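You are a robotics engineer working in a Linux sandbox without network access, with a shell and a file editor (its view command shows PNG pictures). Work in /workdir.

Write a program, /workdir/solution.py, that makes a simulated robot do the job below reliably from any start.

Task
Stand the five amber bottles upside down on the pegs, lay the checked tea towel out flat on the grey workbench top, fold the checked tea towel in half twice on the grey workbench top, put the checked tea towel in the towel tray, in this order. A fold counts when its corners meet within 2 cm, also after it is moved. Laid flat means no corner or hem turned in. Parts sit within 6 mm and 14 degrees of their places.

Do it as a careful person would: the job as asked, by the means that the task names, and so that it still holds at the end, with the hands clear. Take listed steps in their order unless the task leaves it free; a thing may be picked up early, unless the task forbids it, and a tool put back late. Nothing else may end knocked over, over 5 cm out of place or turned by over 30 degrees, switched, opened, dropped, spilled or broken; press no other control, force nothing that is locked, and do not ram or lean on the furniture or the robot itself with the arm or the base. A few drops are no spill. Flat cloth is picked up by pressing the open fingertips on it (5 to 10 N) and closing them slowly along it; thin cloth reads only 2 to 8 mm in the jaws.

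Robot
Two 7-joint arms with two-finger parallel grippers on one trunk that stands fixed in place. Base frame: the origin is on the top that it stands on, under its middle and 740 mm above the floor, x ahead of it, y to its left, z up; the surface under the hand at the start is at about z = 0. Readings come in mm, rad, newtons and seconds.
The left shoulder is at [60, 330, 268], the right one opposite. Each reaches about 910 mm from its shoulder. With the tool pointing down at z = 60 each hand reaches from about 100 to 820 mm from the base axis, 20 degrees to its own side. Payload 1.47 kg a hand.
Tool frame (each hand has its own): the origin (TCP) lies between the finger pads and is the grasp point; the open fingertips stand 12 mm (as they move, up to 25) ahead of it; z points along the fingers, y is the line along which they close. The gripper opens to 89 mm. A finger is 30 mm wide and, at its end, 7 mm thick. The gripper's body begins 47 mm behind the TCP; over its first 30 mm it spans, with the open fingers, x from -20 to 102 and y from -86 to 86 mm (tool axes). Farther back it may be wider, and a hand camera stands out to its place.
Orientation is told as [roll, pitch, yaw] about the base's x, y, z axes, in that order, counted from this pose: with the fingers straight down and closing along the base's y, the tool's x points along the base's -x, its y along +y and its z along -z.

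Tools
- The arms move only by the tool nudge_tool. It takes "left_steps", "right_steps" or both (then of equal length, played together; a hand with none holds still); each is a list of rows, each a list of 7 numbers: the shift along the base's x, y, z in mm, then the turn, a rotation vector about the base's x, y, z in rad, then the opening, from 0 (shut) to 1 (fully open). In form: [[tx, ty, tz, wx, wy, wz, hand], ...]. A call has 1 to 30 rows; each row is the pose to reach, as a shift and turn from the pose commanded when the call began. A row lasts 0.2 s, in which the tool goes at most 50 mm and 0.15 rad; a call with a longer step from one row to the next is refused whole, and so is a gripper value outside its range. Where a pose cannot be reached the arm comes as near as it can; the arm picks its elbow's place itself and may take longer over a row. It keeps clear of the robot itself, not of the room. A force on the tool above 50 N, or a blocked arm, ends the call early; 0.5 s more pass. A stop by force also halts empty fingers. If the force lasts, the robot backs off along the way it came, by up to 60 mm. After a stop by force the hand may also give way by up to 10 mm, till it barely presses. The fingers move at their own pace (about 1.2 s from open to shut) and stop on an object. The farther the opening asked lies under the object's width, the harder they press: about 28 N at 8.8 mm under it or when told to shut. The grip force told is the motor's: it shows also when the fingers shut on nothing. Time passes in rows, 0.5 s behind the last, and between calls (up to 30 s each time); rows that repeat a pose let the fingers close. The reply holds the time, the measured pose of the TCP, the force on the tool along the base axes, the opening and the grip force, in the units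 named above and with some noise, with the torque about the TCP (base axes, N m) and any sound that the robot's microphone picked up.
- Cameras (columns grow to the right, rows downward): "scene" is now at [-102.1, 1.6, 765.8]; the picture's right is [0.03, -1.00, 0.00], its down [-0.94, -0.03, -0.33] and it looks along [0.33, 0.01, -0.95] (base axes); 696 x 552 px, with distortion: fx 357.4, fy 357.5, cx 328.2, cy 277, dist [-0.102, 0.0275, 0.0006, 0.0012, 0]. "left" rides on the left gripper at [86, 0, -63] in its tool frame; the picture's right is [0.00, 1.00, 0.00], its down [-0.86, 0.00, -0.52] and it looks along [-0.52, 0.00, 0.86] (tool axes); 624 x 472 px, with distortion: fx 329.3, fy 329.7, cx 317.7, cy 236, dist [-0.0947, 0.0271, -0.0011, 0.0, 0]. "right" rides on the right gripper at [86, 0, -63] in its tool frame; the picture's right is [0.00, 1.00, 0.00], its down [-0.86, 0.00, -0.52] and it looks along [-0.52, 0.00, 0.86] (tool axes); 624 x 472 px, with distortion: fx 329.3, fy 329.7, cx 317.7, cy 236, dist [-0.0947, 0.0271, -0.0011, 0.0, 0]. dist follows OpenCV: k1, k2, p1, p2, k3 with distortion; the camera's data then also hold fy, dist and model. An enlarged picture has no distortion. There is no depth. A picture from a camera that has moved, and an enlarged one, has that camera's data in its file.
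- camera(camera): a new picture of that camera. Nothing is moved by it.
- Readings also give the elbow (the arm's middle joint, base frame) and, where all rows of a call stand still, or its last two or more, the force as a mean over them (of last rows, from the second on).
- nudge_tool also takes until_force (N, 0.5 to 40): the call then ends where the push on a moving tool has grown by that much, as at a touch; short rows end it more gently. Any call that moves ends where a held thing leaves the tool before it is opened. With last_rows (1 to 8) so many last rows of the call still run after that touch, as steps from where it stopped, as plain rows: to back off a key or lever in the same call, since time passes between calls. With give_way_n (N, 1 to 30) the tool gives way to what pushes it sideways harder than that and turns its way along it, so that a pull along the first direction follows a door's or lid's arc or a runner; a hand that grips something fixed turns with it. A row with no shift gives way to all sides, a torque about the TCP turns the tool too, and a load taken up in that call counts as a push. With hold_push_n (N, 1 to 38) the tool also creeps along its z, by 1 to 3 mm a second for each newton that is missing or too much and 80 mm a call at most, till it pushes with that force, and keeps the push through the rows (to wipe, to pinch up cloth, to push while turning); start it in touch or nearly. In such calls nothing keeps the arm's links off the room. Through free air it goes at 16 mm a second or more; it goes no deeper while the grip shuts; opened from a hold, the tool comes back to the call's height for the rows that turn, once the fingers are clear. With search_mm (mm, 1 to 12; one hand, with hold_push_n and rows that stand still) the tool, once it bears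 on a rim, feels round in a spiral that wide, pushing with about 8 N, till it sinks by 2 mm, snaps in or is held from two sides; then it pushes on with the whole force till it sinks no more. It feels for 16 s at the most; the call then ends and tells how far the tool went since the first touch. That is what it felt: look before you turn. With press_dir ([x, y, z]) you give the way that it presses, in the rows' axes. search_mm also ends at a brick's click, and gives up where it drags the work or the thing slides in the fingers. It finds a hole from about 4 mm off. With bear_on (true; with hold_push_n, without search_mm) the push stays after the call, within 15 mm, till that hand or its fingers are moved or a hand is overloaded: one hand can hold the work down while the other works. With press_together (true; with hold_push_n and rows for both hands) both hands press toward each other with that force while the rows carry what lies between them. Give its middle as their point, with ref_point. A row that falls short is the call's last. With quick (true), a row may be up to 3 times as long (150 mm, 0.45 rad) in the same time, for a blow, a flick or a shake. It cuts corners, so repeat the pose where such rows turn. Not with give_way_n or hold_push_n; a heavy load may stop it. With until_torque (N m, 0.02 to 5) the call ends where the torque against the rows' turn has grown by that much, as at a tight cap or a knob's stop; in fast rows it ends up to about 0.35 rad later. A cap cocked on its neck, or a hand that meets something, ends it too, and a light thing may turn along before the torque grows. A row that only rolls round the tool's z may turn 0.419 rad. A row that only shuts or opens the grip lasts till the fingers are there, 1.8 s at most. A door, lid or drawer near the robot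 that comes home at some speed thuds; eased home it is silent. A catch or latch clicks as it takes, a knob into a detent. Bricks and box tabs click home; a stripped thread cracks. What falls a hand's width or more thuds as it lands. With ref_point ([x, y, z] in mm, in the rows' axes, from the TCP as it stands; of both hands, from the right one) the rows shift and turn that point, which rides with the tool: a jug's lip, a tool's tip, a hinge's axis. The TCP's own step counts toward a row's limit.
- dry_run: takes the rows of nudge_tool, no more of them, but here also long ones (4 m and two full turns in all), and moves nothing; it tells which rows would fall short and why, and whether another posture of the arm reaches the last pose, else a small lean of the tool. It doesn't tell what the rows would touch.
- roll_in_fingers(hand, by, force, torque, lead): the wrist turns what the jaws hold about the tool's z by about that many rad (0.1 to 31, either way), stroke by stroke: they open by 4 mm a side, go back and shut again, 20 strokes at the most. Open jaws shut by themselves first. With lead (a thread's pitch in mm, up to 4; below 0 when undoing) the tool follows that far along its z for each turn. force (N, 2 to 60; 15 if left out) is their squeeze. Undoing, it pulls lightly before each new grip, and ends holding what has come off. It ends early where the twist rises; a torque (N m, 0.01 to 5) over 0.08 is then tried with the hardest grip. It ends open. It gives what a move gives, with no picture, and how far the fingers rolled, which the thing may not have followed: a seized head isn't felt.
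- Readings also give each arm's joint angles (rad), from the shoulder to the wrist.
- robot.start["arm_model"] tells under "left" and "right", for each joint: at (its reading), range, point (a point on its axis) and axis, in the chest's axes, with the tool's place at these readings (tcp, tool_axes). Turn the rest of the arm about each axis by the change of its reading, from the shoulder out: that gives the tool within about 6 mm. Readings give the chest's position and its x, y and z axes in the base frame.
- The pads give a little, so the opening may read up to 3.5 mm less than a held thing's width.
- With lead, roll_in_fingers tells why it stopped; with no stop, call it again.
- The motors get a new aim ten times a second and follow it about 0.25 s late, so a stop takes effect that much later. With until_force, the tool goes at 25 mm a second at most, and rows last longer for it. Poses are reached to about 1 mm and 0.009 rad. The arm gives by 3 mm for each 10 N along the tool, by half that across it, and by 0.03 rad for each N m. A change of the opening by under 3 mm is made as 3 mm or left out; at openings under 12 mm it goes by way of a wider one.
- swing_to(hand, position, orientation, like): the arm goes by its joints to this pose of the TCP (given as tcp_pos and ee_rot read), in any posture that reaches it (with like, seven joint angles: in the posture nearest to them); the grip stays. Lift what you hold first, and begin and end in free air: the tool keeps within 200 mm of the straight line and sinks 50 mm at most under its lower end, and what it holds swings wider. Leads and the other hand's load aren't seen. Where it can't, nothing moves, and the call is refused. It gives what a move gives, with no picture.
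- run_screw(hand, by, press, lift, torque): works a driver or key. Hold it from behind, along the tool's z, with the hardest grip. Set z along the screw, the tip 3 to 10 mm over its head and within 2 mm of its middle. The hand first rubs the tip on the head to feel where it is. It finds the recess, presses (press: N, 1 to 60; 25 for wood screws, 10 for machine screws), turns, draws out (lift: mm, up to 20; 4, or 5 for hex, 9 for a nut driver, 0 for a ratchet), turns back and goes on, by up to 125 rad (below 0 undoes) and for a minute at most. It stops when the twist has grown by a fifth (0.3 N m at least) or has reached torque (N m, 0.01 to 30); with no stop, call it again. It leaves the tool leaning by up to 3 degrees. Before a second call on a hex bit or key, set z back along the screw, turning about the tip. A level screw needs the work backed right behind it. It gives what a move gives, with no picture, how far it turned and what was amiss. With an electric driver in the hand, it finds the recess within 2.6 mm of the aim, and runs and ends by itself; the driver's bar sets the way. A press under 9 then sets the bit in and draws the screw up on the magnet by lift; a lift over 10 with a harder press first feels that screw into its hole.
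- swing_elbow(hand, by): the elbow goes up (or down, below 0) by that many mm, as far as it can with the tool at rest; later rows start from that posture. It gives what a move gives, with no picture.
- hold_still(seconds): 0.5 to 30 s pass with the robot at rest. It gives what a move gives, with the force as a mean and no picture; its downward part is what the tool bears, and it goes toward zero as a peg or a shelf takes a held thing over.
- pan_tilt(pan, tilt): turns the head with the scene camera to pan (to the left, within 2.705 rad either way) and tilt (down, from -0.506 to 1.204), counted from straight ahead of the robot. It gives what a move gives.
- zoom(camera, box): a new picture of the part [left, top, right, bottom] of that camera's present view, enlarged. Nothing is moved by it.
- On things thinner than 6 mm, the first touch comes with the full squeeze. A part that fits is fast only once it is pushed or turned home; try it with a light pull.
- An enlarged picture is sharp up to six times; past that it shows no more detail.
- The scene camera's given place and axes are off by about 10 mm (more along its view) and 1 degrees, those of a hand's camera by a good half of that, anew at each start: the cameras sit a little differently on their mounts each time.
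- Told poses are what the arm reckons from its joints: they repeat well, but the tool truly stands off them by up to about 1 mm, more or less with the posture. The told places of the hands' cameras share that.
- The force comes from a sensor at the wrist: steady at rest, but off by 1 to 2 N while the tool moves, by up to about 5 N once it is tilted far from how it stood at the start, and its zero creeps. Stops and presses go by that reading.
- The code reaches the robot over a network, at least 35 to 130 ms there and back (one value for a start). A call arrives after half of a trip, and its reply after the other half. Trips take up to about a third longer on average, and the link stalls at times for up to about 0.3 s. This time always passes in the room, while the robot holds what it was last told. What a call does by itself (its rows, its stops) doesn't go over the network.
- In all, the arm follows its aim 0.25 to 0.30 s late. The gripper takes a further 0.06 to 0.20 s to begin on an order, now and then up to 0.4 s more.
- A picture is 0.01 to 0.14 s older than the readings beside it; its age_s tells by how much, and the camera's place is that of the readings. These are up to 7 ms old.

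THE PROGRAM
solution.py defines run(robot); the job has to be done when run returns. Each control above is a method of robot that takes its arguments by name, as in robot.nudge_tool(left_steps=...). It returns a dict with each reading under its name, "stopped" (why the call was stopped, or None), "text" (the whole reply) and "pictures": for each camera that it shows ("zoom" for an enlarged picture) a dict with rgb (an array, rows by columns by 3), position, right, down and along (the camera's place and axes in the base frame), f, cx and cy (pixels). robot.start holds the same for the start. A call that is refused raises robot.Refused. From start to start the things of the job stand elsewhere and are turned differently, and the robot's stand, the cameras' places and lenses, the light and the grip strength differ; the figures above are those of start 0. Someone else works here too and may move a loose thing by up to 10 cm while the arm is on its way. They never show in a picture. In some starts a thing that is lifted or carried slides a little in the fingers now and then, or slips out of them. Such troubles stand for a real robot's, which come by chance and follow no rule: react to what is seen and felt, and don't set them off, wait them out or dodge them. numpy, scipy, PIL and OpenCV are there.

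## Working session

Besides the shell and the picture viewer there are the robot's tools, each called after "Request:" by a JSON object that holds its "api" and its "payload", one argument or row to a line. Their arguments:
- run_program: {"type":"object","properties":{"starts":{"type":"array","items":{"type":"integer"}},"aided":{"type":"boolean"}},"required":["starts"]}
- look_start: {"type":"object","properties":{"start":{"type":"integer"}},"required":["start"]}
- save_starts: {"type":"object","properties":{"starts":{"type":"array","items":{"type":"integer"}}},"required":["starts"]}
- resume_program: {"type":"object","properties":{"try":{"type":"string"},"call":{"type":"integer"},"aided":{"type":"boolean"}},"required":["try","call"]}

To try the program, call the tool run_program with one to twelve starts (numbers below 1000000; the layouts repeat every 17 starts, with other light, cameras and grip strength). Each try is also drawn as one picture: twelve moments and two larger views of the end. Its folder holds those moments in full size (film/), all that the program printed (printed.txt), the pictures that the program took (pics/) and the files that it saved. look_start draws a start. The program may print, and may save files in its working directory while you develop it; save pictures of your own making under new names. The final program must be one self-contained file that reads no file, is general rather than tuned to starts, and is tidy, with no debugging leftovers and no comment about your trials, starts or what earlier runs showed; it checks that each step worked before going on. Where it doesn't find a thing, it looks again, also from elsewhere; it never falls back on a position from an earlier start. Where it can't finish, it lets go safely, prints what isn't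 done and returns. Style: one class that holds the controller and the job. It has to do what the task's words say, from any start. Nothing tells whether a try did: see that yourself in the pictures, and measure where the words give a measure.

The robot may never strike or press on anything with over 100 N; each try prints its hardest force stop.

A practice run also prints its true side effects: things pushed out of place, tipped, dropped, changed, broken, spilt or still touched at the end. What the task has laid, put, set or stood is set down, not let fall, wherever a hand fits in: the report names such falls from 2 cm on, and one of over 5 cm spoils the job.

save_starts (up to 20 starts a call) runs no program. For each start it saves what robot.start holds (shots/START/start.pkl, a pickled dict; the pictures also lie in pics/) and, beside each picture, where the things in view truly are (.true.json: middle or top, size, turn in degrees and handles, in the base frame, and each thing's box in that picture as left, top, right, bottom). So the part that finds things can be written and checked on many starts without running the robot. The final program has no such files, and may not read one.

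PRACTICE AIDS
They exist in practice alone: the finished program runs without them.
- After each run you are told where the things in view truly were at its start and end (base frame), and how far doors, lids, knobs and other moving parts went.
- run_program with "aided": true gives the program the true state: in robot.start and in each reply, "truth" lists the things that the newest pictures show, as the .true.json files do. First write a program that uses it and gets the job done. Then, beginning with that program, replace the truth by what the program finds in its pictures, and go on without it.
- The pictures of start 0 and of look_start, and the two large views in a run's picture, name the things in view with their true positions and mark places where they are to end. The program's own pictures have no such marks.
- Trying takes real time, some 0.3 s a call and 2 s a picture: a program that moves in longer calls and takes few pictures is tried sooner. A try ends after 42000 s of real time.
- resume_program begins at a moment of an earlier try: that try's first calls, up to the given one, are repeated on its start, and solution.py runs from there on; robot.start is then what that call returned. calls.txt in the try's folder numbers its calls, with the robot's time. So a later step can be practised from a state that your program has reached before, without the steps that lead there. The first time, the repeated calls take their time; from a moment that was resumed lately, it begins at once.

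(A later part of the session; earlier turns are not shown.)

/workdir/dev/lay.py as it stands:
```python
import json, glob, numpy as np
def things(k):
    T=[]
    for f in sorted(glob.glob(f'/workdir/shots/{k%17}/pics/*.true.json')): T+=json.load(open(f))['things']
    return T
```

```bash
cd /workdir && cat src/c_ctl.py src/e_bench.py src/z_dev.py src/y_oracle.py src/x4.py src/x6.py
```

```text
class Job:
    """The controller and the job."""

    def __init__(self, robot):
        self.robot = robot
        self.troubles = (RuntimeError, ValueError, cv2.error, robot.Refused)
        self.now = robot.start
        self.width = {hand: min(OPEN, self.now[hand + "_gripper_width"]) for hand in HANDS}
        self.camera_error = {camera: np.zeros(6) for camera in (*HANDS, "scene")}
        chest = np.array(self.now["chest position"], float)
        self.arms = {hand: dict(at=np.array(m["at"]), range=np.array(m["range"]), point=m["point"] + chest,
                                axis=unit(m["axis"]), tcp=m["tcp"] + chest,
                                tool_axes=Rotation.from_matrix(np.array(m["tool_axes"]).T).as_matrix())
                     for hand, m in ((hand, robot.start["arm_model"][hand]) for hand in HANDS)}
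        self.head = self.grey = self.edge = None
        self.rack, self.filled = None, []
        self.bottles, self.spots, self.grasp = [], [], None
        self.tray, self.tray_shift = None, np.zeros(3)
        self.lane, self.right_bound = 0.0, None
        self.stance, self.sides = WIDE, None
        self.patience = 14

    # ------------------------------------------------------------ controller

    def call(self, name, **arguments):
        reply = getattr(self.robot, name)(**arguments)
        if "left_tcp_pos" in reply:
            self.now = reply
        return reply

    def pose(self, hand):
        return (np.array(self.now[hand + "_tcp_pos"], float),
                Rotation.from_euler("xyz", self.now[hand + "_ee_rot"]).as_matrix() @ DOWN)

    def place(self, hand):
        return self.pose(hand)[0]

    def fingertips(self, hand):
        place, axes = self.pose(hand)
        return place + finger_lead(self.gap(hand)) * axes[:, 2]

    def joints(self, hand):
        return np.array(self.now[hand + "_joint angles"], float)

    def gap(self, hand):
        return self.now[hand + "_gripper_width"]

    def rows(self, options=None, **rows):
        """Plays rows of (shift, turn, opening in mm); tells whether they ran to their end."""
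        steps = {hand + "_steps": [[*map(float, row[:6]), float(np.clip(row[6] / OPEN, 0, 1))] for row in table]
                 for hand, table in rows.items()}
        stopped = self.call("nudge_tool", **steps, **(options or {}))["stopped"]
        for hand, table in rows.items():
            self.width[hand] = table[-1][6]
        return not stopped

    def trace(self, step, ways):
        """Cuts ways of (place, axes, opening) into rows; None keeps a value. The wrist never turns through its stop."""
        last, traced = {}, {hand: [] for hand in ways}
        for hand in ways:
            place, axes = self.pose(hand)
            yaw, lean = yaw_and_lean(axes)
            joints = self.joints(hand)
            near = heading(place[:2] - BASE[hand]) + PI + SIDE[hand] * (joints[6] + joints[4] * np.cos(joints[5]))
            last[hand] = np.r_[place, lean, near + wrap(yaw - near), self.width[hand]]
        for poses in zip(*ways.values()):
            goal = {hand: last[hand].copy() for hand in ways}
            for target, (hand, (place, axes, width)) in zip(goal.values(), zip(ways, poses)):
                if place is not None:
                    target[:3] = place
                if axes is not None:
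                    yaw, target[3:5] = yaw_and_lean(axes)
                    near = heading(target[:2] - BASE[hand]) + PI
                    target[5] = near + wrap(yaw - near)
                if width is not None:
                    target[6] = last[hand][6] = width
            change = [goal[hand] - last[hand] for hand in ways]
            count = int(max(max(norm(c[:3]) / step, (norm(c[3:5]) + abs(c[5]) * min(1, norm(c[3:5]))) / 0.14,
                                norm(c[3:6]) / 0.135) for c in change)) + 1
            for hand in ways:
                traced[hand] += [(s[:3], tool_axes(s[5], s[3:5]), s[6]) for s in np.linspace(last[hand], goal[hand], count + 1)[1:]]
            last = goal
        return traced

    def free_rows(self, hand, poses):
        """How many of these poses the arm can follow before its elbow drifts too far back."""
        joints = self.joints(hand)
        for count, (place, axes, _) in enumerate(poses):
            joints = arm_follow(self.arms[hand], joints, place, axes)[0]
            if elbow_room(self.arms[hand], joints) < 0:
                return count
        return len(poses)

    def keeps_apart(self, ways):
        """Whether the arms stay clear of each other along these poses."""
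        joints, widths = {hand: self.joints(hand) for hand in HANDS}, {hand: self.gap(hand) for hand in HANDS}
        least = min(0.0, arms_gap(self.arms, joints, widths)) - 3
        for poses in zip(*ways.values()):
            for hand, (place, axes, width) in zip(ways, poses):
                joints[hand], widths[hand] = arm_follow(self.arms[hand], joints[hand], place, axes)[0], width
            if arms_gap(self.arms, joints, widths) < least:
                self.log("too close")  # DEV
                return False
        return True

    def attempt(self, step=45, rest=0, options=None, **ways):
        """Moves the hands along their ways together; tells whether they got there."""
        left = {hand: poses + poses[-1:] * rest for hand, poses in self.trace(step, ways).items()}
        origin = {hand: self.pose(hand) for hand in ways}
        while any(left.values()):
            for hand in ways:
                if self.free_rows(hand, left[hand][:4]) < len(left[hand][:4]):
                    self.swing(hand, origin[hand])
            count = min(self.free_rows(hand, left[hand][:30]) for hand in ways)
            if count == 0 or not self.keeps_apart({hand: poses[:count] for hand, poses in left.items()}):
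                return False
            rows = {hand: [[*(place - origin[hand][0]), *turn_vector(axes @ origin[hand][1].T), width]
                           for place, axes, width in poses[:count]] for hand, poses in left.items()}
            origin = {hand: poses[count - 1][:2] for hand, poses in left.items()}
            left = {hand: poses[count:] for hand, poses in left.items()}
            if not self.rows(options, **rows) or any(norm(self.place(hand) - origin[hand][0]) > 15 for hand in ways):
                return False
        return True

    def go(self, step=45, rest=0, **ways):
        if not self.attempt(step, rest, **ways):
            raise RuntimeError(self.now["stopped"] or "a pose was out of reach")

    def raised(self, hand, by, width=None):
        return self.place(hand) + by * UP, None, width

    def grip(self, hand, width):
        self.rows(**{hand: [[0, 0, 0, 0, 0, 0, width]]})

    def over(self, hand, place, yaw, width=None, tuck=0.0):
        """A pose with the fingers as upright as the arm allows there."""
        place = np.array(place, float)
        out = place[:2] - BASE[hand]
        twist = np.clip((SIDE[hand] * (yaw - heading(out)) + 0.4) % (2 * PI) - 0.4, 0.55, 2 * PI - 0.55)
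        near = np.interp(norm(out) + np.interp(place[2], [80, 180], [40, 0]), [110, 150, 200, 250, 300], [0.85, 0.72, 0.5, 0.25, 0])
        far = max(0.0, norm(out) - np.interp(place[2], [30, 200, 300, 400, 480, 560], [680, 650, 610, 530, 460, 350])) / 260
        return place, tool_axes(heading(out) + SIDE[hand] * twist, far * unit(out) - [near + tuck, 0]), width

    def ascend(self, hands, height):
        """Lifts these hands straight to at least this height, leaning as the arms need it there."""
        ways = {}
        for hand in hands:
            place, axes = self.pose(hand)
            if place[2] < height - 10:
                ways[hand] = [self.raised(hand, min(40, height - place[2])), self.over(hand, [*place[:2], height], yaw_and_lean(axes)[0])]
        return not ways or self.attempt(40, **ways)

    def swing(self, hand, pose):
        """Goes to a pose by the joints, into the posture that the arm usually has there."""
        place, axes = pose[:2]
        like = self.posture(hand, place, axes)[0]
        goal = dict(hand=hand, position=place.tolist(), like=like.tolist(), orientation=Rotation.from_matrix(axes @ DOWN).as_euler("xyz").tolist())
        try:
            self.call("swing_to", **goal)
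        except self.robot.Refused:
            if not self.contorted(hand):
                raise
            self.straighten(hand)
            self.call("swing_to", **goal)

    def attempt_swing(self, hand, pose):
        try:
            self.swing(hand, pose)
        except self.robot.Refused:
            return False
        return True

    def contorted(self, hand):
        return abs(self.joints(hand)[4]) > 1.2 or self.joints(hand)[5] < 0.2

    def straighten(self, hand):
        """Holds the hand out high with its wrist straight, from where the wrist can bend either way."""
        self.log("straighten")  # DEV
        out = self.over(hand, [*(BASE[hand] + [470, 0]), 330], PI)
        self.attempt(**{hand: [self.raised(hand, max(0, 300 - self.place(hand)[2])), out]})
        self.raise_elbow(hand)
        self.attempt(**{hand: [(out[0] + [90, 0, 0], tool_axes(PI, np.array([1.0, 0.0])), None)]})

    def raise_elbow(self, hand):
        """Brings an elbow that has drifted aside back over the arm, with the tool at rest."""
        if abs(self.joints(hand)[2]) > 0.45:
            self.call("swing_elbow", hand=hand, by=200)

    def posture(self, hand, place, axes):
        """The arm's usual joint angles at this pose, and how far they miss it."""
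        return arm_follow(self.arms[hand], usual_posture(hand, place, axes), place, axes)

    def reach_margin(self, hand, place, axes):
        """Roughly how many mm the arm has to spare at this pose, also toward the other arm."""
        joints, miss = self.posture(hand, place, axes)
        gap = arms_gap(self.arms, {hand: joints, OTHER[hand]: self.joints(OTHER[hand])}, {**self.width, hand: 60})
        return min(arm_margin(self.arms[hand], joints), gap - 20) - 10 * max(0.0, miss - 1)

    # ------------------------------------------------------------ cameras

    def view(self, camera, picture):
        tcp, mount = (np.zeros(3), np.eye(3)) if camera == "scene" else self.pose(camera)
        return corrected(dict(rgb=picture["rgb"], place=np.array(picture["position"], float), tcp=tcp, mount=mount,
                              axes=np.array([picture["right"], picture["down"], picture["along"]], float).T,
                              focus=np.array([picture["f"], picture.get("fy", picture["f"])], float),
                              centre=np.array([picture["cx"], picture["cy"]], float),
                              dist=np.array(picture.get("dist", [0] * 5), float)), self.camera_error[camera])

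    def look(self, camera):
        return self.view(camera, self.call("camera", camera=camera)["pictures"][camera])

    def zoom(self, points):
        """An enlarged view from the head that takes in these points."""
        pixels = project(self.head, points)
        box = [*np.maximum(pixels.min(0), 0), *np.minimum(pixels.max(0), np.array(self.head["rgb"].shape[1::-1]) - 1)]
        return self.view("scene", self.call("zoom", camera="scene", box=[int(value) for value in box])["pictures"]["zoom"])

    def look_from(self, hand, place, yaw):
        self.go(rest=1, **{hand: [self.over(hand, place, yaw)]})
        return self.look(hand)

    def finger_errors(self, views):
        """How far the open fingers' outline lies off in these views, as a function of the camera's error."""
        distance = signed_distance(dark_mask(np.maximum.reduce([view["rgb"] for view in views])))
        view = views[-1]
        points = view["tcp"] + finger_outline() @ view["mount"].T

        def errors(error):
            if error.ndim > 1:
                return sample(distance, project(view, points - error[:, None] @ view["mount"].T))
            return np.r_[sample(distance, project(corrected(view, error), points)), error[:3] / 8, error[3:] / 0.004]
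        return errors

    def calibrate(self, hand, views):
        """Finds where the hand's camera really sits from its own fingers; returns the views corrected."""
        errors = self.finger_errors(views)
        shifts = np.mgrid[(slice(-18, 19, 1.5),) * 3].reshape(3, -1).T
        shift = shifts[np.minimum(np.abs(errors(shifts)), 8).sum(1).argmin()]
        error = robust_fit(errors, np.r_[shift, 0, 0, 0], CAMERA_STEPS)
        self.camera_error[hand] += error
        return [corrected(view, error) for view in views]

    def calibrate_head(self):
        """Finds where the head's camera really sits from the fingertips, shown to it at several places."""
        for hand in HANDS:
            self.swing(hand, self.over(hand, [470, SIDE[hand] * 340, 300], PI))
        self.head = self.look("scene")
        sights = []
        for x, y, z, tuck in ((470, 340, 200, 0.5), (250, 135, 160, 0.5), (480, 135, 160, 0.55), (590, 135, 50, 0.2)):
            self.go(rest=2, **{hand: [self.over(hand, [x, SIDE[hand] * y, z], PI, OPEN, tuck)] for hand in HANDS})
            for hand in HANDS:
                place, axes = self.pose(hand)
                view = self.zoom(place + [[-60, -90, 0], [60, 90, 0], [-60, 90, 0], [60, -90, 0]])
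                points = place + fingertip_outline((view["place"] - place) @ axes) @ axes.T
                distance = signed_distance(dark_mask(view["rgb"])) * norm(place - view["place"]) / view["focus"][0]
                sights.append((view, points, distance))
        self.go(**{hand: [self.raised(hand, 170)] for hand in HANDS})

        def errors(x):
            return np.concatenate([sample(distance, project(corrected(view, x[:6]), points)) - x[6] for view, points, distance in sights]
                                  + [x / [15, 15, 15, 0.03, 0.03, 0.03, 0.3]])
        shifts = np.mgrid[-36:37:3.0, -36:37:3.0, -20:21:10.0].reshape(3, -1).T
        costs = sum(np.minimum(np.abs(sample(distance, project(view, points - shifts[:, None]))), 7).sum(1) for view, points, distance in sights)
        x = robust_fit(errors, np.r_[shifts[costs.argmin()], 0, 0, 0, 0], CAMERA_STEPS + [0.3], (4, 1.5, 0.6))
        self.log("head", x[:3], 1000 * x[3:6], x[6], np.percentile(np.abs(errors(x)), [50, 80]))  # DEV
        self.camera_error["scene"] += x[:6]
        self.head = corrected(self.head, x[:6])
        return np.median(np.abs(errors(x))) < 1.0

    # ------------------------------------------------------------ the bench and the tray

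    def park(self, hands=HANDS):
        """Takes the hands out of the head's view of the lane."""
        for hand in sorted(hands, key=lambda hand: -SIDE[hand] * (self.place(hand)[1] - self.lane)):
            pose = self.over(hand, [470, self.lane + SIDE[hand] * 290, 320], PI - SIDE[hand] * 1.2)
            self.ascend([hand], 205)
            if norm(self.place(hand) - pose[0]) > 10:
                self.swing(hand, pose)

    def find_tray(self):
        """Updates the tray's place and angle; tells whether it was seen."""
        rough = fit_tray(self.look("scene"), self.grey) if self.tray is None else self.tray
        if rough is None:
            return False
        view = self.zoom([[*(rough[:2] + 260 * np.array([x, y])), 0] for x in (-1, 1) for y in (-1, 1)])
        tray = fit_tray(view, self.grey, rough)
        self.log("tray", None if tray is None else tray * [1, 1, 57.3])  # DEV
        if tray is not None:
            self.tray = tray
        return tray is not None

    def move_tray(self, goal):
        """Slides the tray by its far wall to this place and angle."""
        def at_wall(tray, z, width=None):
            return np.r_[tray[:2] + (TRAY_SIZE[0] / 2 - 2) * toward(tray[2]), z], tool_axes(tray[2] + SIDE[hand] * PI / 2), width

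        hand, before = "left", self.tray
        for _ in range(3):
            self.swing(hand, self.over(hand, at_wall(self.tray, 220)[0], SIDE[hand] * PI / 2))
            self.go(rest=1, **{hand: [at_wall(self.tray, 62, 32)]})
            if self.attempt(6, options=dict(until_force=6), **{hand: [at_wall(self.tray, 36)]}):
                self.grip(hand, 0)
                if self.holds(hand):
                    self.attempt(6, 1, dict(until_force=15), **{hand: [at_wall(goal, 36)]})
                self.grip(hand, 26)
            self.park()
            if self.find_tray() and norm((self.tray - goal) * [1, 1, 150]) < 12:
                break
        self.tray_shift += self.tray - before

    def widen_lane(self):
        """Slides the tray aside where the lane is too narrow to turn the towel in; tells whether it had to."""
        narrow = self.find_tray() and self.left_bound() < self.right_bound + LANE_WIDTH - 10
        if narrow:
            self.move_tray(np.array([self.tray[0], max(self.tray[1], self.right_bound + LANE_WIDTH + TRAY_SIZE[1] / 2), 0.0]))
        return narrow

    def return_tray(self, least):
        """Slides the tray back by as much as it was moved, but keeps its right wall beyond this y."""
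        if self.find_tray():
            goal = self.tray - self.tray_shift
            if tray_rim(goal)[0][:, 1].min() < least:
                goal[1:] = max(goal[1], least + TRAY_SIZE[1] / 2), 0.0
            if norm((self.tray - goal) * [1, 1, 90]) > 30:
                self.move_tray(goal)

    def left_bound(self):
        return tray_rim(self.tray)[0][:, 1].min()

    def survey_bench(self):
        """Finds the far edge, the tray and a free lane for the towel."""
        for shift in (0, 120, -240):
            self.lane += shift
            self.park()
            self.head = self.look("scene")
            self.grey = usual_grey(plan_view(self.head)[300:1100, 280:500])
            if self.find_tray():
                break
        else:
            raise RuntimeError("the tray was not found")
        view = self.zoom([[x, self.tray[1] + y, 0] for x in (60, 600) for y in (-650, -100)])
        self.edge = bench_edge(plan_view(view), self.grey)
        things = [pixels + PLAN_ORIGIN for pixels in blobs(morph(wood_mask(plan_view(view, BOARD_HEIGHT), self.grey), cv2.MORPH_OPEN, 2), 1500)]
        things = np.vstack(things + [rack_block(self.rack)[:, :2]])
        self.right_bound = things[(things[:, 0] < self.edge - 4) & (things[:, 1] < self.tray[1]), 1].max(initial=BASE["right"][1] + BASE_RADIUS)
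        least = self.right_bound + TOWEL_WIDTH / 2 + 25
        while clearance(np.array([335, least - 145, 25]), tool_axes(-PI / 2), 46, self.rack, self.standing(), False) < 6:
            least += 3
        self.lane = min(least, BASE["left"][1] - BASE_RADIUS - TOWEL_WIDTH / 2 + 3)
        self.log("bench", self.edge, self.right_bound, self.lane)  # DEV

    # ------------------------------------------------------------ finding the towel

    def see_towel(self, middle=None, reach=235, z=1.0):
        """The towel as the head sees it round this y, by default in the lane; None where it isn't there."""
        middle = self.lane if middle is None else middle
        view = self.zoom([[x, middle + y, 0] for x in (40, 590) for y in (-reach, reach)])
        plan = plan_view(view, z)
        white = [rack_block(self.rack)] + [np.c_[base + BASE_RADIUS * toward(np.arange(0, 6.3, 0.3)).T, np.full(21, 8)] for base in BASE.values()]
        for points in white:
            shade = on_plane(view, project(view, points), z)[:, :2] - PLAN_ORIGIN
            cv2.fillConvexPoly(plan, cv2.convexHull(shade.astype(np.int32)), (0, 0, 0))
        towel = towel_view(plan, self.grey, self.edge)
        self.note(towel)  # DEV
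        return towel

    def watch_towel(self, reach=235):
        towel = self.see_towel(reach=reach)
        if towel is None:
            raise RuntimeError("the towel is out of sight")
        return towel

    def find_towel(self, middle=None, z=1.0):
        """Looks for the towel with the hands out of the way: where it should be, then over the whole bench."""
        self.park()
        middle = self.lane if middle is None else middle
        towel = self.see_towel(middle, z=z)
        if towel and np.abs(towel["outline"][:, 1] - middle).max() < 228:
            return towel
        for shift in (0, 250, -250):
            for hand in HANDS[:2 * bool(shift)]:
                self.swing(hand, self.over(hand, [430, SIDE[hand] * 330 + shift, 380], PI))
            towel = self.see_towel(50, 650, z)
            if towel:
                return self.see_towel(towel["outline"][:, 1].mean(), 300, z) or towel
        raise RuntimeError("the towel was not found")

    def outside_tray(self, points):
        """How far each point lies outside the tray."""
        return (np.abs((points - self.tray[:2]) @ np.c_[toward(self.tray[2]), toward(self.tray[2] + PI / 2)]) - TRAY_SIZE / 2).max(1)

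    def room_to_pinch(self, place, yaw, width):
        """The least gap between a pinching hand and the rack, the bottles, the tray's walls and the bench's edge."""
        tips = place + np.array([side * (width / 2 + 4) * toward(yaw + PI / 2) + along * toward(yaw) for side in (1, -1) for along in (-12, 12)])
        outside = self.outside_tray(tips) + 2
        return min(clearance(np.r_[place, finger_lead(width)], tool_axes(yaw), width, self.rack, self.standing(), False),
                   max(outside.min(), -outside.max()) - 6, self.edge - place[0] - 10)

    def pinch_choices(self, hand, tip, inward, depth, width, swivels):
        """Ways (cost, place, yaw, opening) to pinch so deep inside a tip, closing along inward turned by a swivel."""
        place = tip + depth * toward(inward)
        choices = []
        for swivel in swivels:
            for yaw in (inward + swivel + PI / 2, inward + swivel - PI / 2):
                room = min(self.room_to_pinch(place, yaw, width), self.reach_margin(hand, np.r_[place, 25], tool_axes(yaw)) + 12,
                           self.reach_margin(hand, *self.over(hand, [*place, 160], yaw)[:2]) + 12)
                if room > 4:
                    choices.append((abs(swivel - swivels[0]) + 0.3 * abs(wrap(yaw - SIDE[hand] * 1.1)), place, yaw, width))
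        return choices

    def loose_corner(self, hand, tried):
        """A pinch at the likeliest corner of the lying towel, else in its middle."""
        towel = self.find_towel()
        middle = np.array(np.unravel_index(towel["distance"].argmin(), towel["distance"].shape))[::-1] + PLAN_ORIGIN
        return [(doubt + cost + norm(tip - BASE[hand]) / 200, *grasp) for doubt, tip, inward in outline_corners(towel) + [(6, middle, 0.0)]
                for cost, *grasp in self.pinch_choices(hand, tip, inward, 38, 70, (0, 0.5, -0.5, 0.9, -0.9))]

    def trailing_corner(self, hand, tried):
        """A pinch at the end of the towel that the other hand has dragged last."""
        towel, holder = self.see_towel(), self.place(OTHER[hand])[:2]
        lying = towel["outline"][towel["outline"][:, 0] < self.edge - 50] if towel else []
        if len(lying) < 30 or norm(lying - holder).max() < 185:
            return []
        tip = lying[norm(lying - holder).argmax()]
        inward = unit(towel["outline"][norm(towel["outline"] - tip) < 50].mean(0) - tip) + unit(holder - tip)
        return self.pinch_choices(hand, tip, heading(inward), *((38, 70) if tried else (26, 54)), (0, 0.4, -0.4))

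    def flap_corner(self, hand, tried):
        """A pinch at the corner that shares a short side with the one in the other hand."""
        towel = self.see_towel(reach=260)
        return [(doubt + cost, *grasp) for doubt, tip, inward in (flap_tips(towel, self.fingertips(OTHER[hand])[:2]) if towel else []) if doubt < 4.5
                for cost, *grasp in self.pinch_choices(hand, tip, inward, *((42, 54) if tried else (37, 46)), (PI / 2, PI / 4, 3 * PI / 4))]


# ======== development harness
import pickle, time, traceback
LOG, TAGS, BEGAN, MINUTES = [], [], time.time(), 135
np.set_printoptions(suppress=True, precision=3, linewidth=250)
def _log(self, *a):
    LOG.append('   ' + ' '.join(str(np.round(x, 2).tolist() if isinstance(x, (np.ndarray, float, np.floating)) or isinstance(x, list) and x and isinstance(x[0], float) else x) for x in a))
_call = Job.call
def _dev_call(self, name, **kw):
    t = time.time(); self.n = getattr(self, 'n', 0) + 1
    if t - BEGAN > 60 * MINUTES: raise TimeoutError('dev limit')
    r = _call(self, name, **kw)
    hs = [h for h in HANDS if h + '_steps' in kw or kw.get('hand') == h]
    who = [f.name for f in traceback.extract_stack()[:-1] if f.name not in ('go', 'attempt', 'rows', 'look', 'look_from', '<listcomp>', 'swing', 'grip', 'zoom', '<lambda>')][-1]
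    LOG.append('#%d %s %s t=%.1f r%.0f %s %s' % (self.n, who, name[:5], self.now['time'], time.time() - t, (r.get('stopped') or '')[:150],
               ' '.join('%s%s%s F%s w%s q%s' % (h[0], r[h + '_tcp_pos'], r[h + '_ee_rot'], r[h + '_ft_force'], r[h + '_gripper_width'], np.round(r[h + '_joint angles'], 2).tolist()) for h in hs)))
    for key in r:
        if 'sound' in key or 'hear' in key: LOG.append('   SOUND %s' % r[key])
    if r.get('pictures'):
        self.truth = r.get('truth', [])
        for c, p in r['pictures'].items():
            TAGS.append(dict(tag=getattr(self, 'tag', None) or who, n=self.n, cam=kw.get('camera'), truth=self.truth, err=self.camera_error[kw.get('camera')].copy(), pic={k: v for k, v in p.items() if k != 'rgb'},
                             rep={k: v for k, v in self.now.items() if k not in ('pictures', 'text', 'truth')}))
        self.tag = None
    return r
Job.log, Job.call = _log, _dev_call
ARM_MODEL = {'left': {'at': [1.06552, -0.39706, -0.3927, 2.11063, -0.15097, 1.4029, -2.41571], 'range': [[-3.05433, 3.05433], [-2.02458, 2.05949], [-3.05433, 3.05433], [-0.05236, 3.15905], [-3.05433, 3.05433], [-1.65806, 3.10669], [-3.05433, 3.05433]], 'point': [[60.0, 330.0, 0.0], [60.0, 330.0, 0.0], [5.2, 429.1, 270.2], [44.4, 399.7, 289.0], [314.2, 175.7, 307.1], [314.2, 175.7, 307.1], [371.0, 125.3, 210.1]], 'axis': [[0.0, 0.0, -1.0], [0.8751, 0.484, 0.0], [0.1872, -0.3384, -0.9222], [0.6377, 0.756, -0.148], [-0.7372, 0.6546, 0.1676], [0.664, 0.7477, 0.0003], [0.0001, -0.0005, 1.0]], 'slides': [False, False, False, False, False, False, False], 'tcp': [371.0, 125.4, 60.3], 'tool_axes': [[-1.0, 0.0004, 0.0001], [0.0004, 1.0, 0.0005], [-0.0001, 0.0005, -1.0]]}, 'right': {'at': [1.0081, -0.46548, -0.35867, 2.08445, -0.1576, 1.49802, -2.44224], 'range':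 [[-3.05433, 3.05433], [-2.02458, 2.05949], [-3.05433, 3.05433], [-0.05236, 3.15905], [-3.05433, 3.05433], [-1.65806, 3.10669], [-3.05433, 3.05433]], 'point': [[60.0, -330.0, 0.0], [60.0, -330.0, 0.0], [-10.2, -441.2, 261.9], [28.9, -413.9, 283.9], [303.0, -200.6, 335.3], [303.0, -200.6, 335.3], [361.2, -151.7, 238.2]], 'axis': [[0.0, 0.0, 1.0], [-0.8458, 0.5334, 0.0], [-0.2394, -0.3797, 0.8936], [-0.6247, 0.7648, 0.1576], [0.765, 0.6399, -0.073], [-0.6416, 0.7671, 0.001], [-0.0009, 0.0006, -1.0]], 'slides': [False, False, False, False, False, False, False], 'tcp': [361.1, -151.7, 88.4], 'tool_axes': [[-1.0, 0.0029, 0.0009], [0.0029, 1.0, 0.0006], [-0.0009, 0.0006, -1.0]]}}
def run(robot):
    robot.start.setdefault('arm_model', ARM_MODEL)
    job = Job(robot)
    try:
        experiment(job)
    except Exception:
        LOG.append(traceback.format_exc()); print(traceback.format_exc()[-400:])
    finally:
        open('log.txt', 'w').write('\n'.join(LOG) + '\n'); pickle.dump(TAGS, open('tags.pkl', 'wb'))


# ======== truth logging for development
YC = [15, -65, 74, 60, 92, 55, 60, 63, -47, 55, 28, -31, 55, 70, -37, 112, 52]
def thing(job, name, key='centre'):
    for t in getattr(job, 'truth', []):
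        if name in t['name'] and key in t: return t
def _note(self, towel):
    t = thing(self, 'checked')
    if t: c = np.array(t['own_corners']); self.log('T', c.astype(int).tolist(), t.get('lies_open'), 'spread %.1f' % norm(c[:, None] - c[None]).max())
def _peek(self, tag):
    if not self.robot.start.get('truth'): return
    self.tag = tag; self.look('scene')
    t = thing(self, 'checked')
    if t: self.log('P', tag, np.array(t['own_corners']).astype(int).tolist(), *[v for h in HANDS for v in ((self.place(h) + 25 * self.pose(h)[1][:, 2]).round().astype(int).tolist(), self.gap(h))])
Job.note, Job.peek = _note, _peek
def experiment(job):
    """cloth only, rack from the truth"""
    job.calibrate_head()
    t = thing(job, 'rack') or [t for t in job.robot.start['truth'] if 'rack' in t['name']][0]
    job.rack = np.array([*t['centre'][:2], 94, np.radians(t['yaw']), 0, 0]); job.filled = list(range(5))
    job.survey_bench()
    try: job.handle_towel()
    finally: job.tidy_up()
def experiment(job):
    """whole job; cloth goes on after a failure with the bottles"""
    job.calibrate_head()
    try:
        job.stand_bottles()
    except Exception:
        LOG.append(traceback.format_exc()); print(traceback.format_exc()[-300:])
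        if job.rack is None:
            t = [t for t in job.robot.start['truth'] if 'rack' in t['name']][0]
            job.rack = np.array([*t['centre'][:2], 94, np.radians(t['yaw']), 0, 0])
    job.survey_bench()
    try: job.handle_towel()
    finally: job.tidy_up()
```

```bash
cd /workdir; cat dev/mk.py; cat dev/sub.py
```

```text
"""mk.py v|q starts : kinematic dry run of solution.py (x4) with an ideal towel"""
import sys, os, traceback; sys.path.insert(0, '/workdir/dev'); from kin import *; from lay import things
import cv2
g = {}; exec(open('/workdir/solution.py').read(), g); os.chdir('/tmp'); J = g['Job']; globals().update({k: v for k, v in g.items() if k[0] != '_'})
def poly(c):
    c = np.array(c, float); m = np.zeros(PLAN_SIZE[::-1], np.uint8); cv2.fillPoly(m, [(c - PLAN_ORIGIN).round().astype(np.int32)], 1)
    o = np.vstack([np.linspace(a, b, int(norm(a - b)) + 1)[:-1] for a, b in zip(c, np.roll(c, -1, 0))])
    return dict(outline=o, distance=signed_distance(m), red=np.zeros(m.shape, np.float32))
def rect(x0, x1, y0, y1): return poly([[x0, y0], [x1, y0], [x1, y1], [x0, y1]])
def stack(): return [f.name for f in traceback.extract_stack()]
def see(self, middle=None, reach=235, z=1.0):
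    s = stack(); y = self.lane; ph = getattr(self, 'ph', 0); dy = -100 * (self.robot.k % 17 in (1, 8, 11, 14))
    out = 'push_out' in s
    if 'fold_over' in s and not out: return rect(288, 500, y - 157, y + 157) if ph == 2 else rect(335, 500, y - 114, y + 114)
    if ph == 0: return poly(np.array([[270, -32], [354, 159], [220, 238], [157, 29]]) + [0, dy])
    end = min(y, 65)
    if ph == 1: return poly([[110, end - 140], [550 if out else 530, y - 130], [550 if out else 530, y + 175], [110, end + 150]])
    if ph == 2: return rect(80 + 16 * out, 535 + 16 * out, y - 157, y + 157)
    if ph == 3: return rect(288, 515, y - 157, y + 157)
    if ph == 4: return rect(216 + 21 * out, 530 + 21 * out, y - 114, y + 114)
    if ph == 5: return rect(335 + 62 * out, 492 + 62 * out, y - 114, y + 114)
    return poly([self.tray[:2] + a * toward(self.tray[2]) + b * toward(self.tray[2] + PI / 2) for a, b in ((-28, -114), (128, -114), (128, 114), (-28, 114))])
J.see_towel = see
def wrapstep(name, ph):
    f = getattr(J, name)
    def h(self, t, *a): self.robot.ph = name; f(self, t, *a); self.ph = ph
    setattr(J, name, h)
for i, n in enumerate(('spread', 'spread_again', 'fold_across', 'turn_towel', 'fold_along', 'stow')): wrapstep(n, i + 1)
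J.loose_corner = lambda self, hand, tried: self.find_towel() and self.pinch_choices(hand, np.array([270., -32 - 100 * (self.robot.k % 17 in (1, 8, 11, 14))]), 1.1, 38, 70, (0, .5, -.5, .9, -.9))
J.trailing_corner = lambda self, hand, tried: self.pinch_choices(hand, np.array([290., self.lane + 70]), heading(self.place(OTHER[hand])[:2] - [290, self.lane + 70]), 26, 54, (0, .4, -.4))
FLAP = os.environ.get('FLAP', 'right')
def fake_tips(towel, holder):
    side = 1 if holder[1] > JOB.lane + 38 else -1
    if side != SIDE[FLAP]: return []
    tip = np.array([280., JOB.lane + 38 + side * 25])
    return [(1.0, tip, heading(holder - tip) - side * PI / 4)]
g['flap_tips'] = fake_tips
def get(job, n): return [t for t in job.robot.truth if n in t['name']][0]
def find_tray(self):
    if self.tray is None: t = get(self, 'tray'); self.tray = np.array([*t['top'][:2], np.radians(t['yaw'] - 90)])
    return True
J.find_tray = find_tray
_mt = J.move_tray
def mt(self, goal):
    print('   move tray', (self.tray * [1, 1, 57.3]).round(), (goal * [1, 1, 57.3]).round()); ph = self.robot.ph; self.robot.ph = 'tray'
    old = self.park
    def park(*a): old(*a); self.tray = goal
    self.park = park; _mt(self, goal); del self.park; self.robot.ph = ph
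J.move_tray = mt
g['bench_edge'] = lambda *a: 535.5
_blobs = g['blobs']
def fake_blobs(mask, least):
    if 'survey_bench' not in stack(): return _blobs(mask, least)
    t = get(JOB, 'board') if JOB.robot.k != 1 else dict(centre=np.array([360, -372]), size=[290, 254], yaw=90); a = np.radians(t['yaw'])
    return [np.array([t['centre'][:2] + sx * t['size'][0] / 2 * toward(a) + sy * t['size'][1] / 2 * toward(a + PI / 2) for sx in (-1, 1) for sy in (-1, 1)]) - PLAN_ORIGIN]
g['blobs'] = fake_blobs
def cal(self):
    global JOB; JOB = self; self.robot.job = self
    for hand in HANDS: self.swing(hand, self.over(hand, [470, SIDE[hand] * 340, 300], PI))
    self.head = self.look('scene')
J.calibrate_head = cal
J.peek = lambda *a: None
J.log = lambda self, *a: a[0] in ('bench', 'TROUBLE', 'straighten', 'pinch', 'too close') and print('  ', *[np.round(x, 2) if not isinstance(x, str) else x for x in a])
_st = J.stretch
def stretch(self, most): return _st(self, min(most, 430) if most > 400 else 240)
J.stretch = stretch
def watch(m):
    job = getattr(m, 'job', None); out = {}
    if job is None or job.rack is None: return out
    for h in HANDS:
        t, R = m.arm[h].fk(m.q[h])[:2]
        balls = hand_balls(m.w[h]); pts = t + balls[:, :3] @ R.T
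        c = clearance(t + [0, 0, 0], R, m.w[h], job.rack, job.standing(), False) if t[0] < 480 or t[2] > 60 else 99
        if c < 10: out['CLEAR ' + h] = round(c)
        P = m.arm[h].fk(m.q[h])[2]
        col = min(segment_distance(p[None], P[1] * [1, 1, 0], P[1])[0] - r - 63 for p, r in zip(pts, balls[:, 3]))
        er = elbow_room(job.arms[h], m.q[h])
        if er < 15: out['ROOM ' + h] = round(er)
        if col < 10: out['BASE ' + h] = round(col)
        if job.tray is not None and m.ph != 'tray':
            q = np.abs((pts[:, :2] - job.tray[:2]) @ np.c_[toward(job.tray[2]), toward(job.tray[2] + PI / 2)]) - TRAY_SIZE / 2
            d = np.hypot(np.where(q.max(1) > 0, norm(np.maximum(q, 0)), np.maximum(0, -q.max(1) - 4)), np.maximum(0, pts[:, 2] - 25)) - balls[:, 3]
            if d.min() < 5: out['TRAY ' + h] = round(d.min())
    return out
for k in sys.argv[2:]:
    print('==', k); m = Mock(int(k), sys.argv[1] == 'v'); m.k = int(k); m.ph = ''; m.watch = watch; m.truth = m.start['truth'] = things(int(k)); g['LOG'].clear(); g['run'](m); print('calls', m.n, 'time', round(m.t))
def sub(f, *pairs):
    s=open('/workdir/src/'+f).read()
    for a,b in zip(pairs[::2],pairs[1::2]):
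        if isinstance(a,tuple):
            i=s.index(a[0]); j=s.index(a[1],i) if a[1] else len(s); s=s[:i]+b+s[j:]
        else:
            assert s.count(a)==1,(f,a,s.count(a)); s=s.replace(a,b)
    open('/workdir/src/'+f,'w').write(s)
```

```bash
cd /workdir && cat dev/pins2.py; python3 dev/pins2.py 029 2>&1 | cut -c1-220 | head -70
```

```text
"""pins2.py runs : holder's pinch, flap length and short span"""
import sys,re,glob,numpy as np
rows=[]
for run in sys.argv[1:]:
  for d in sorted(glob.glob(f'/workdir/runs/{run}_start*')):
    L=open(d+'/log.txt').read().split('\n'); T=None; held={}; D=0; n=0; last=None; adj={}
    for i,l in enumerate(L):
        m=re.match(r'#(\d+) see_towel',l)
        if m: n=m.group(1)
        if l.startswith('   T '): T=np.array(eval(l[5:l.index(']]')+2]),float)
        if l.startswith('   pinch'):
            m=re.match(r'   pinch (\w+) (\[.*\]) (\S+) (\d+)',l); h=m.group(1); p=np.array(eval(m.group(2))); yaw=float(m.group(3)); w=int(m.group(4))
            c=np.linalg.norm(T[:,:2]-p,axis=1).argmin(); r=T[c,:2]-p; ax=np.array([-np.sin(yaw),np.cos(yaw)])
            held[h]=dict(k=d[-3:].strip('t')+':'+n,w=w,c=c,al=abs(r@ax),lat=abs(r@[ax[1],-ax[0]]),z=T[c,2],yaw=yaw); last=h
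        if l.startswith('   diagonal'): D=float(l.split()[1])
        if l.startswith('   lay'):
            mv=[x for x in L[:i] if 'together nudge' in x][-1]; ln=n
            for h,v in held.items():
                f=np.array(eval(re.search(r' %s(\[[^]]*\])'%h[0],mv).group(1)))-[0,0,25]
                adj[h]=np.linalg.norm(T[{0:3,3:0,1:2,2:1}[v['c']]]-f); v['off']=np.linalg.norm(T[v['c']]-f)
        if l.startswith('   short') and adj:
            h='left' if last=='right' else 'right'; v=held[h]; x=held[last]
            rows.append((adj[h],'%s lay#%s %-7s %s w%d c%d along %3d lat %3d z %2d off %3d D%d adj %3d other %3d | X w%d c%d al %d lat %d S %s'%(run,ln,v['k'],h[0],v['w'],v['c'],v['al'],v['lat'],v['z'],v.get('off',-1),D,adj[h],adj[last],x['w'],x['c'],x['al'],x['lat'],l.split()[1][:3])))
for r in sorted(rows): print(r[1])
029 lay#210 54:190  l w54 c2 along   3 lat  78 z  1 off  75 D390 adj 223 other 192 | X w46 c3 al 0 lat 36 S 296
029 lay#302 61:276  l w54 c3 along   7 lat  16 z 18 off  30 D436 adj 227 other 114 | X w46 c0 al 0 lat 38 S 176
029 lay#221 59:212  l w54 c2 along   7 lat  20 z  1 off  23 D402 adj 238 other 147 | X w46 c1 al 0 lat 33 S 252
029 lay#279 55:270  r w54 c0 along  26 lat   1 z  1 off   3 D439 adj 243 other 182 | X w46 c3 al 0 lat 35 S 236
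029 lay#305 54:296  l w54 c0 along  27 lat   1 z  1 off   2 D498 adj 246 other 186 | X w54 c3 al 0 lat 42 S 231
029 lay#357 64:348  r w54 c0 along  27 lat   9 z 11 off  11 D398 adj 248 other   4 | X w46 c3 al 0 lat 35 S 262
029 lay#251 57:233  r w70 c0 along  30 lat   1 z  1 off  23 D459 adj 249 other 226 | X w46 c3 al 0 lat 36 S 229
029 lay#214 57:205  r w54 c0 along  27 lat   1 z  1 off   1 D472 adj 252 other 170 | X w46 c3 al 0 lat 37 S 248
029 lay#197 63:188  l w54 c2 along  27 lat   1 z  1 off   2 D462 adj 253 other 226 | X w46 c1 al 0 lat 37 S 255
029 lay#290 59:281  l w54 c2 along  25 lat   1 z  2 off  11 D457 adj 255 other 204 | X w46 c1 al 0 lat 35 S 257
029 lay#200 64:191  r w54 c0 along  27 lat   1 z  1 off   5 D491 adj 257 other 146 | X w46 c3 al 0 lat 34 S 252
029 lay#242 62:233  r w54 c0 along  26 lat   1 z  1 off   5 D470 adj 257 other 231 | X w46 c3 al 0 lat 36 S 256
029 lay#381 55:372  r w54 c0 along  27 lat   0 z  1 off   1 D476 adj 261 other 200 | X w46 c3 al 0 lat 36 S 248
029 lay#236 53:227  r w54 c1 along  27 lat   3 z  1 off   1 D519 adj 269 other 226 | X w46 c2 al 0 lat 36 S 225
```

```bash
cd /workdir && cat dev/ev.sh dev/p.sh; ls runs | tail -14; dev/ev.sh 029 55 200 | tail -45
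```

```text
#!/bin/bash
# ev.sh run k : events only
grep "^   \(pinch\|diagonal\|short\|TROUBLE\|STATE\|straighten\|aim\|bench\|SPREAD\|lay\|try\)" /workdir/runs/$1_start$2/log.txt | sed 's/^   //; s/pinch \(.\)[a-z]* .*/p\1/; s/TROUBLE /!/; s/diagonal /D/; s/short /S/; s/STATE /=/; s/\.[0-9]*$//' | cut -c1-${3:-28} | tr '\n' ' '; echo
#!/bin/bash
# p.sh run k from to [cols]
awk -v a=$3 -v b=$4 '/^#/{n=substr($1,2)+0} n>=a&&n<=b' /workdir/runs/$1_start$2/log.txt | sed 's/ q\[[^]]*\]//g; s/the commanded pose.*far along as[^[]* \([lr]\[\)/\1/; s/the force on the tool changed by as much as was asked;/FORCE/; s/ r[0-9]* / /; s/\([0-9]\)\.\([0-9][0-9]\)[0-9]*/\1.\2/g' | cut -c1-${5:-200}
027_start35
028_start13
029_start51
029_start52
029_start53
029_start54
029_start55
029_start57
029_start59
029_start61
029_start62
029_start63
029_start64
029_start66
bench 536.6 -44.57 111 pr pl D437 lay [(1.6, 'left', 203), (2.7, 'right', 162)] pr D422 lay [(1.1, 'left', 208)] pr pl D477 lay [] pr D390 lay [(2.5, 'right', 183)] pl pr D439 lay [(0.4, 'right', 232)] pl S236 =1 !a pose was out of reach =0 pr pl D312 pr D415 lay [(1.6, 'right', 209)] pl pr D476 lay [(0.7, 'right', 252)] pl S248 =1 !a pose was out of reach 
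```

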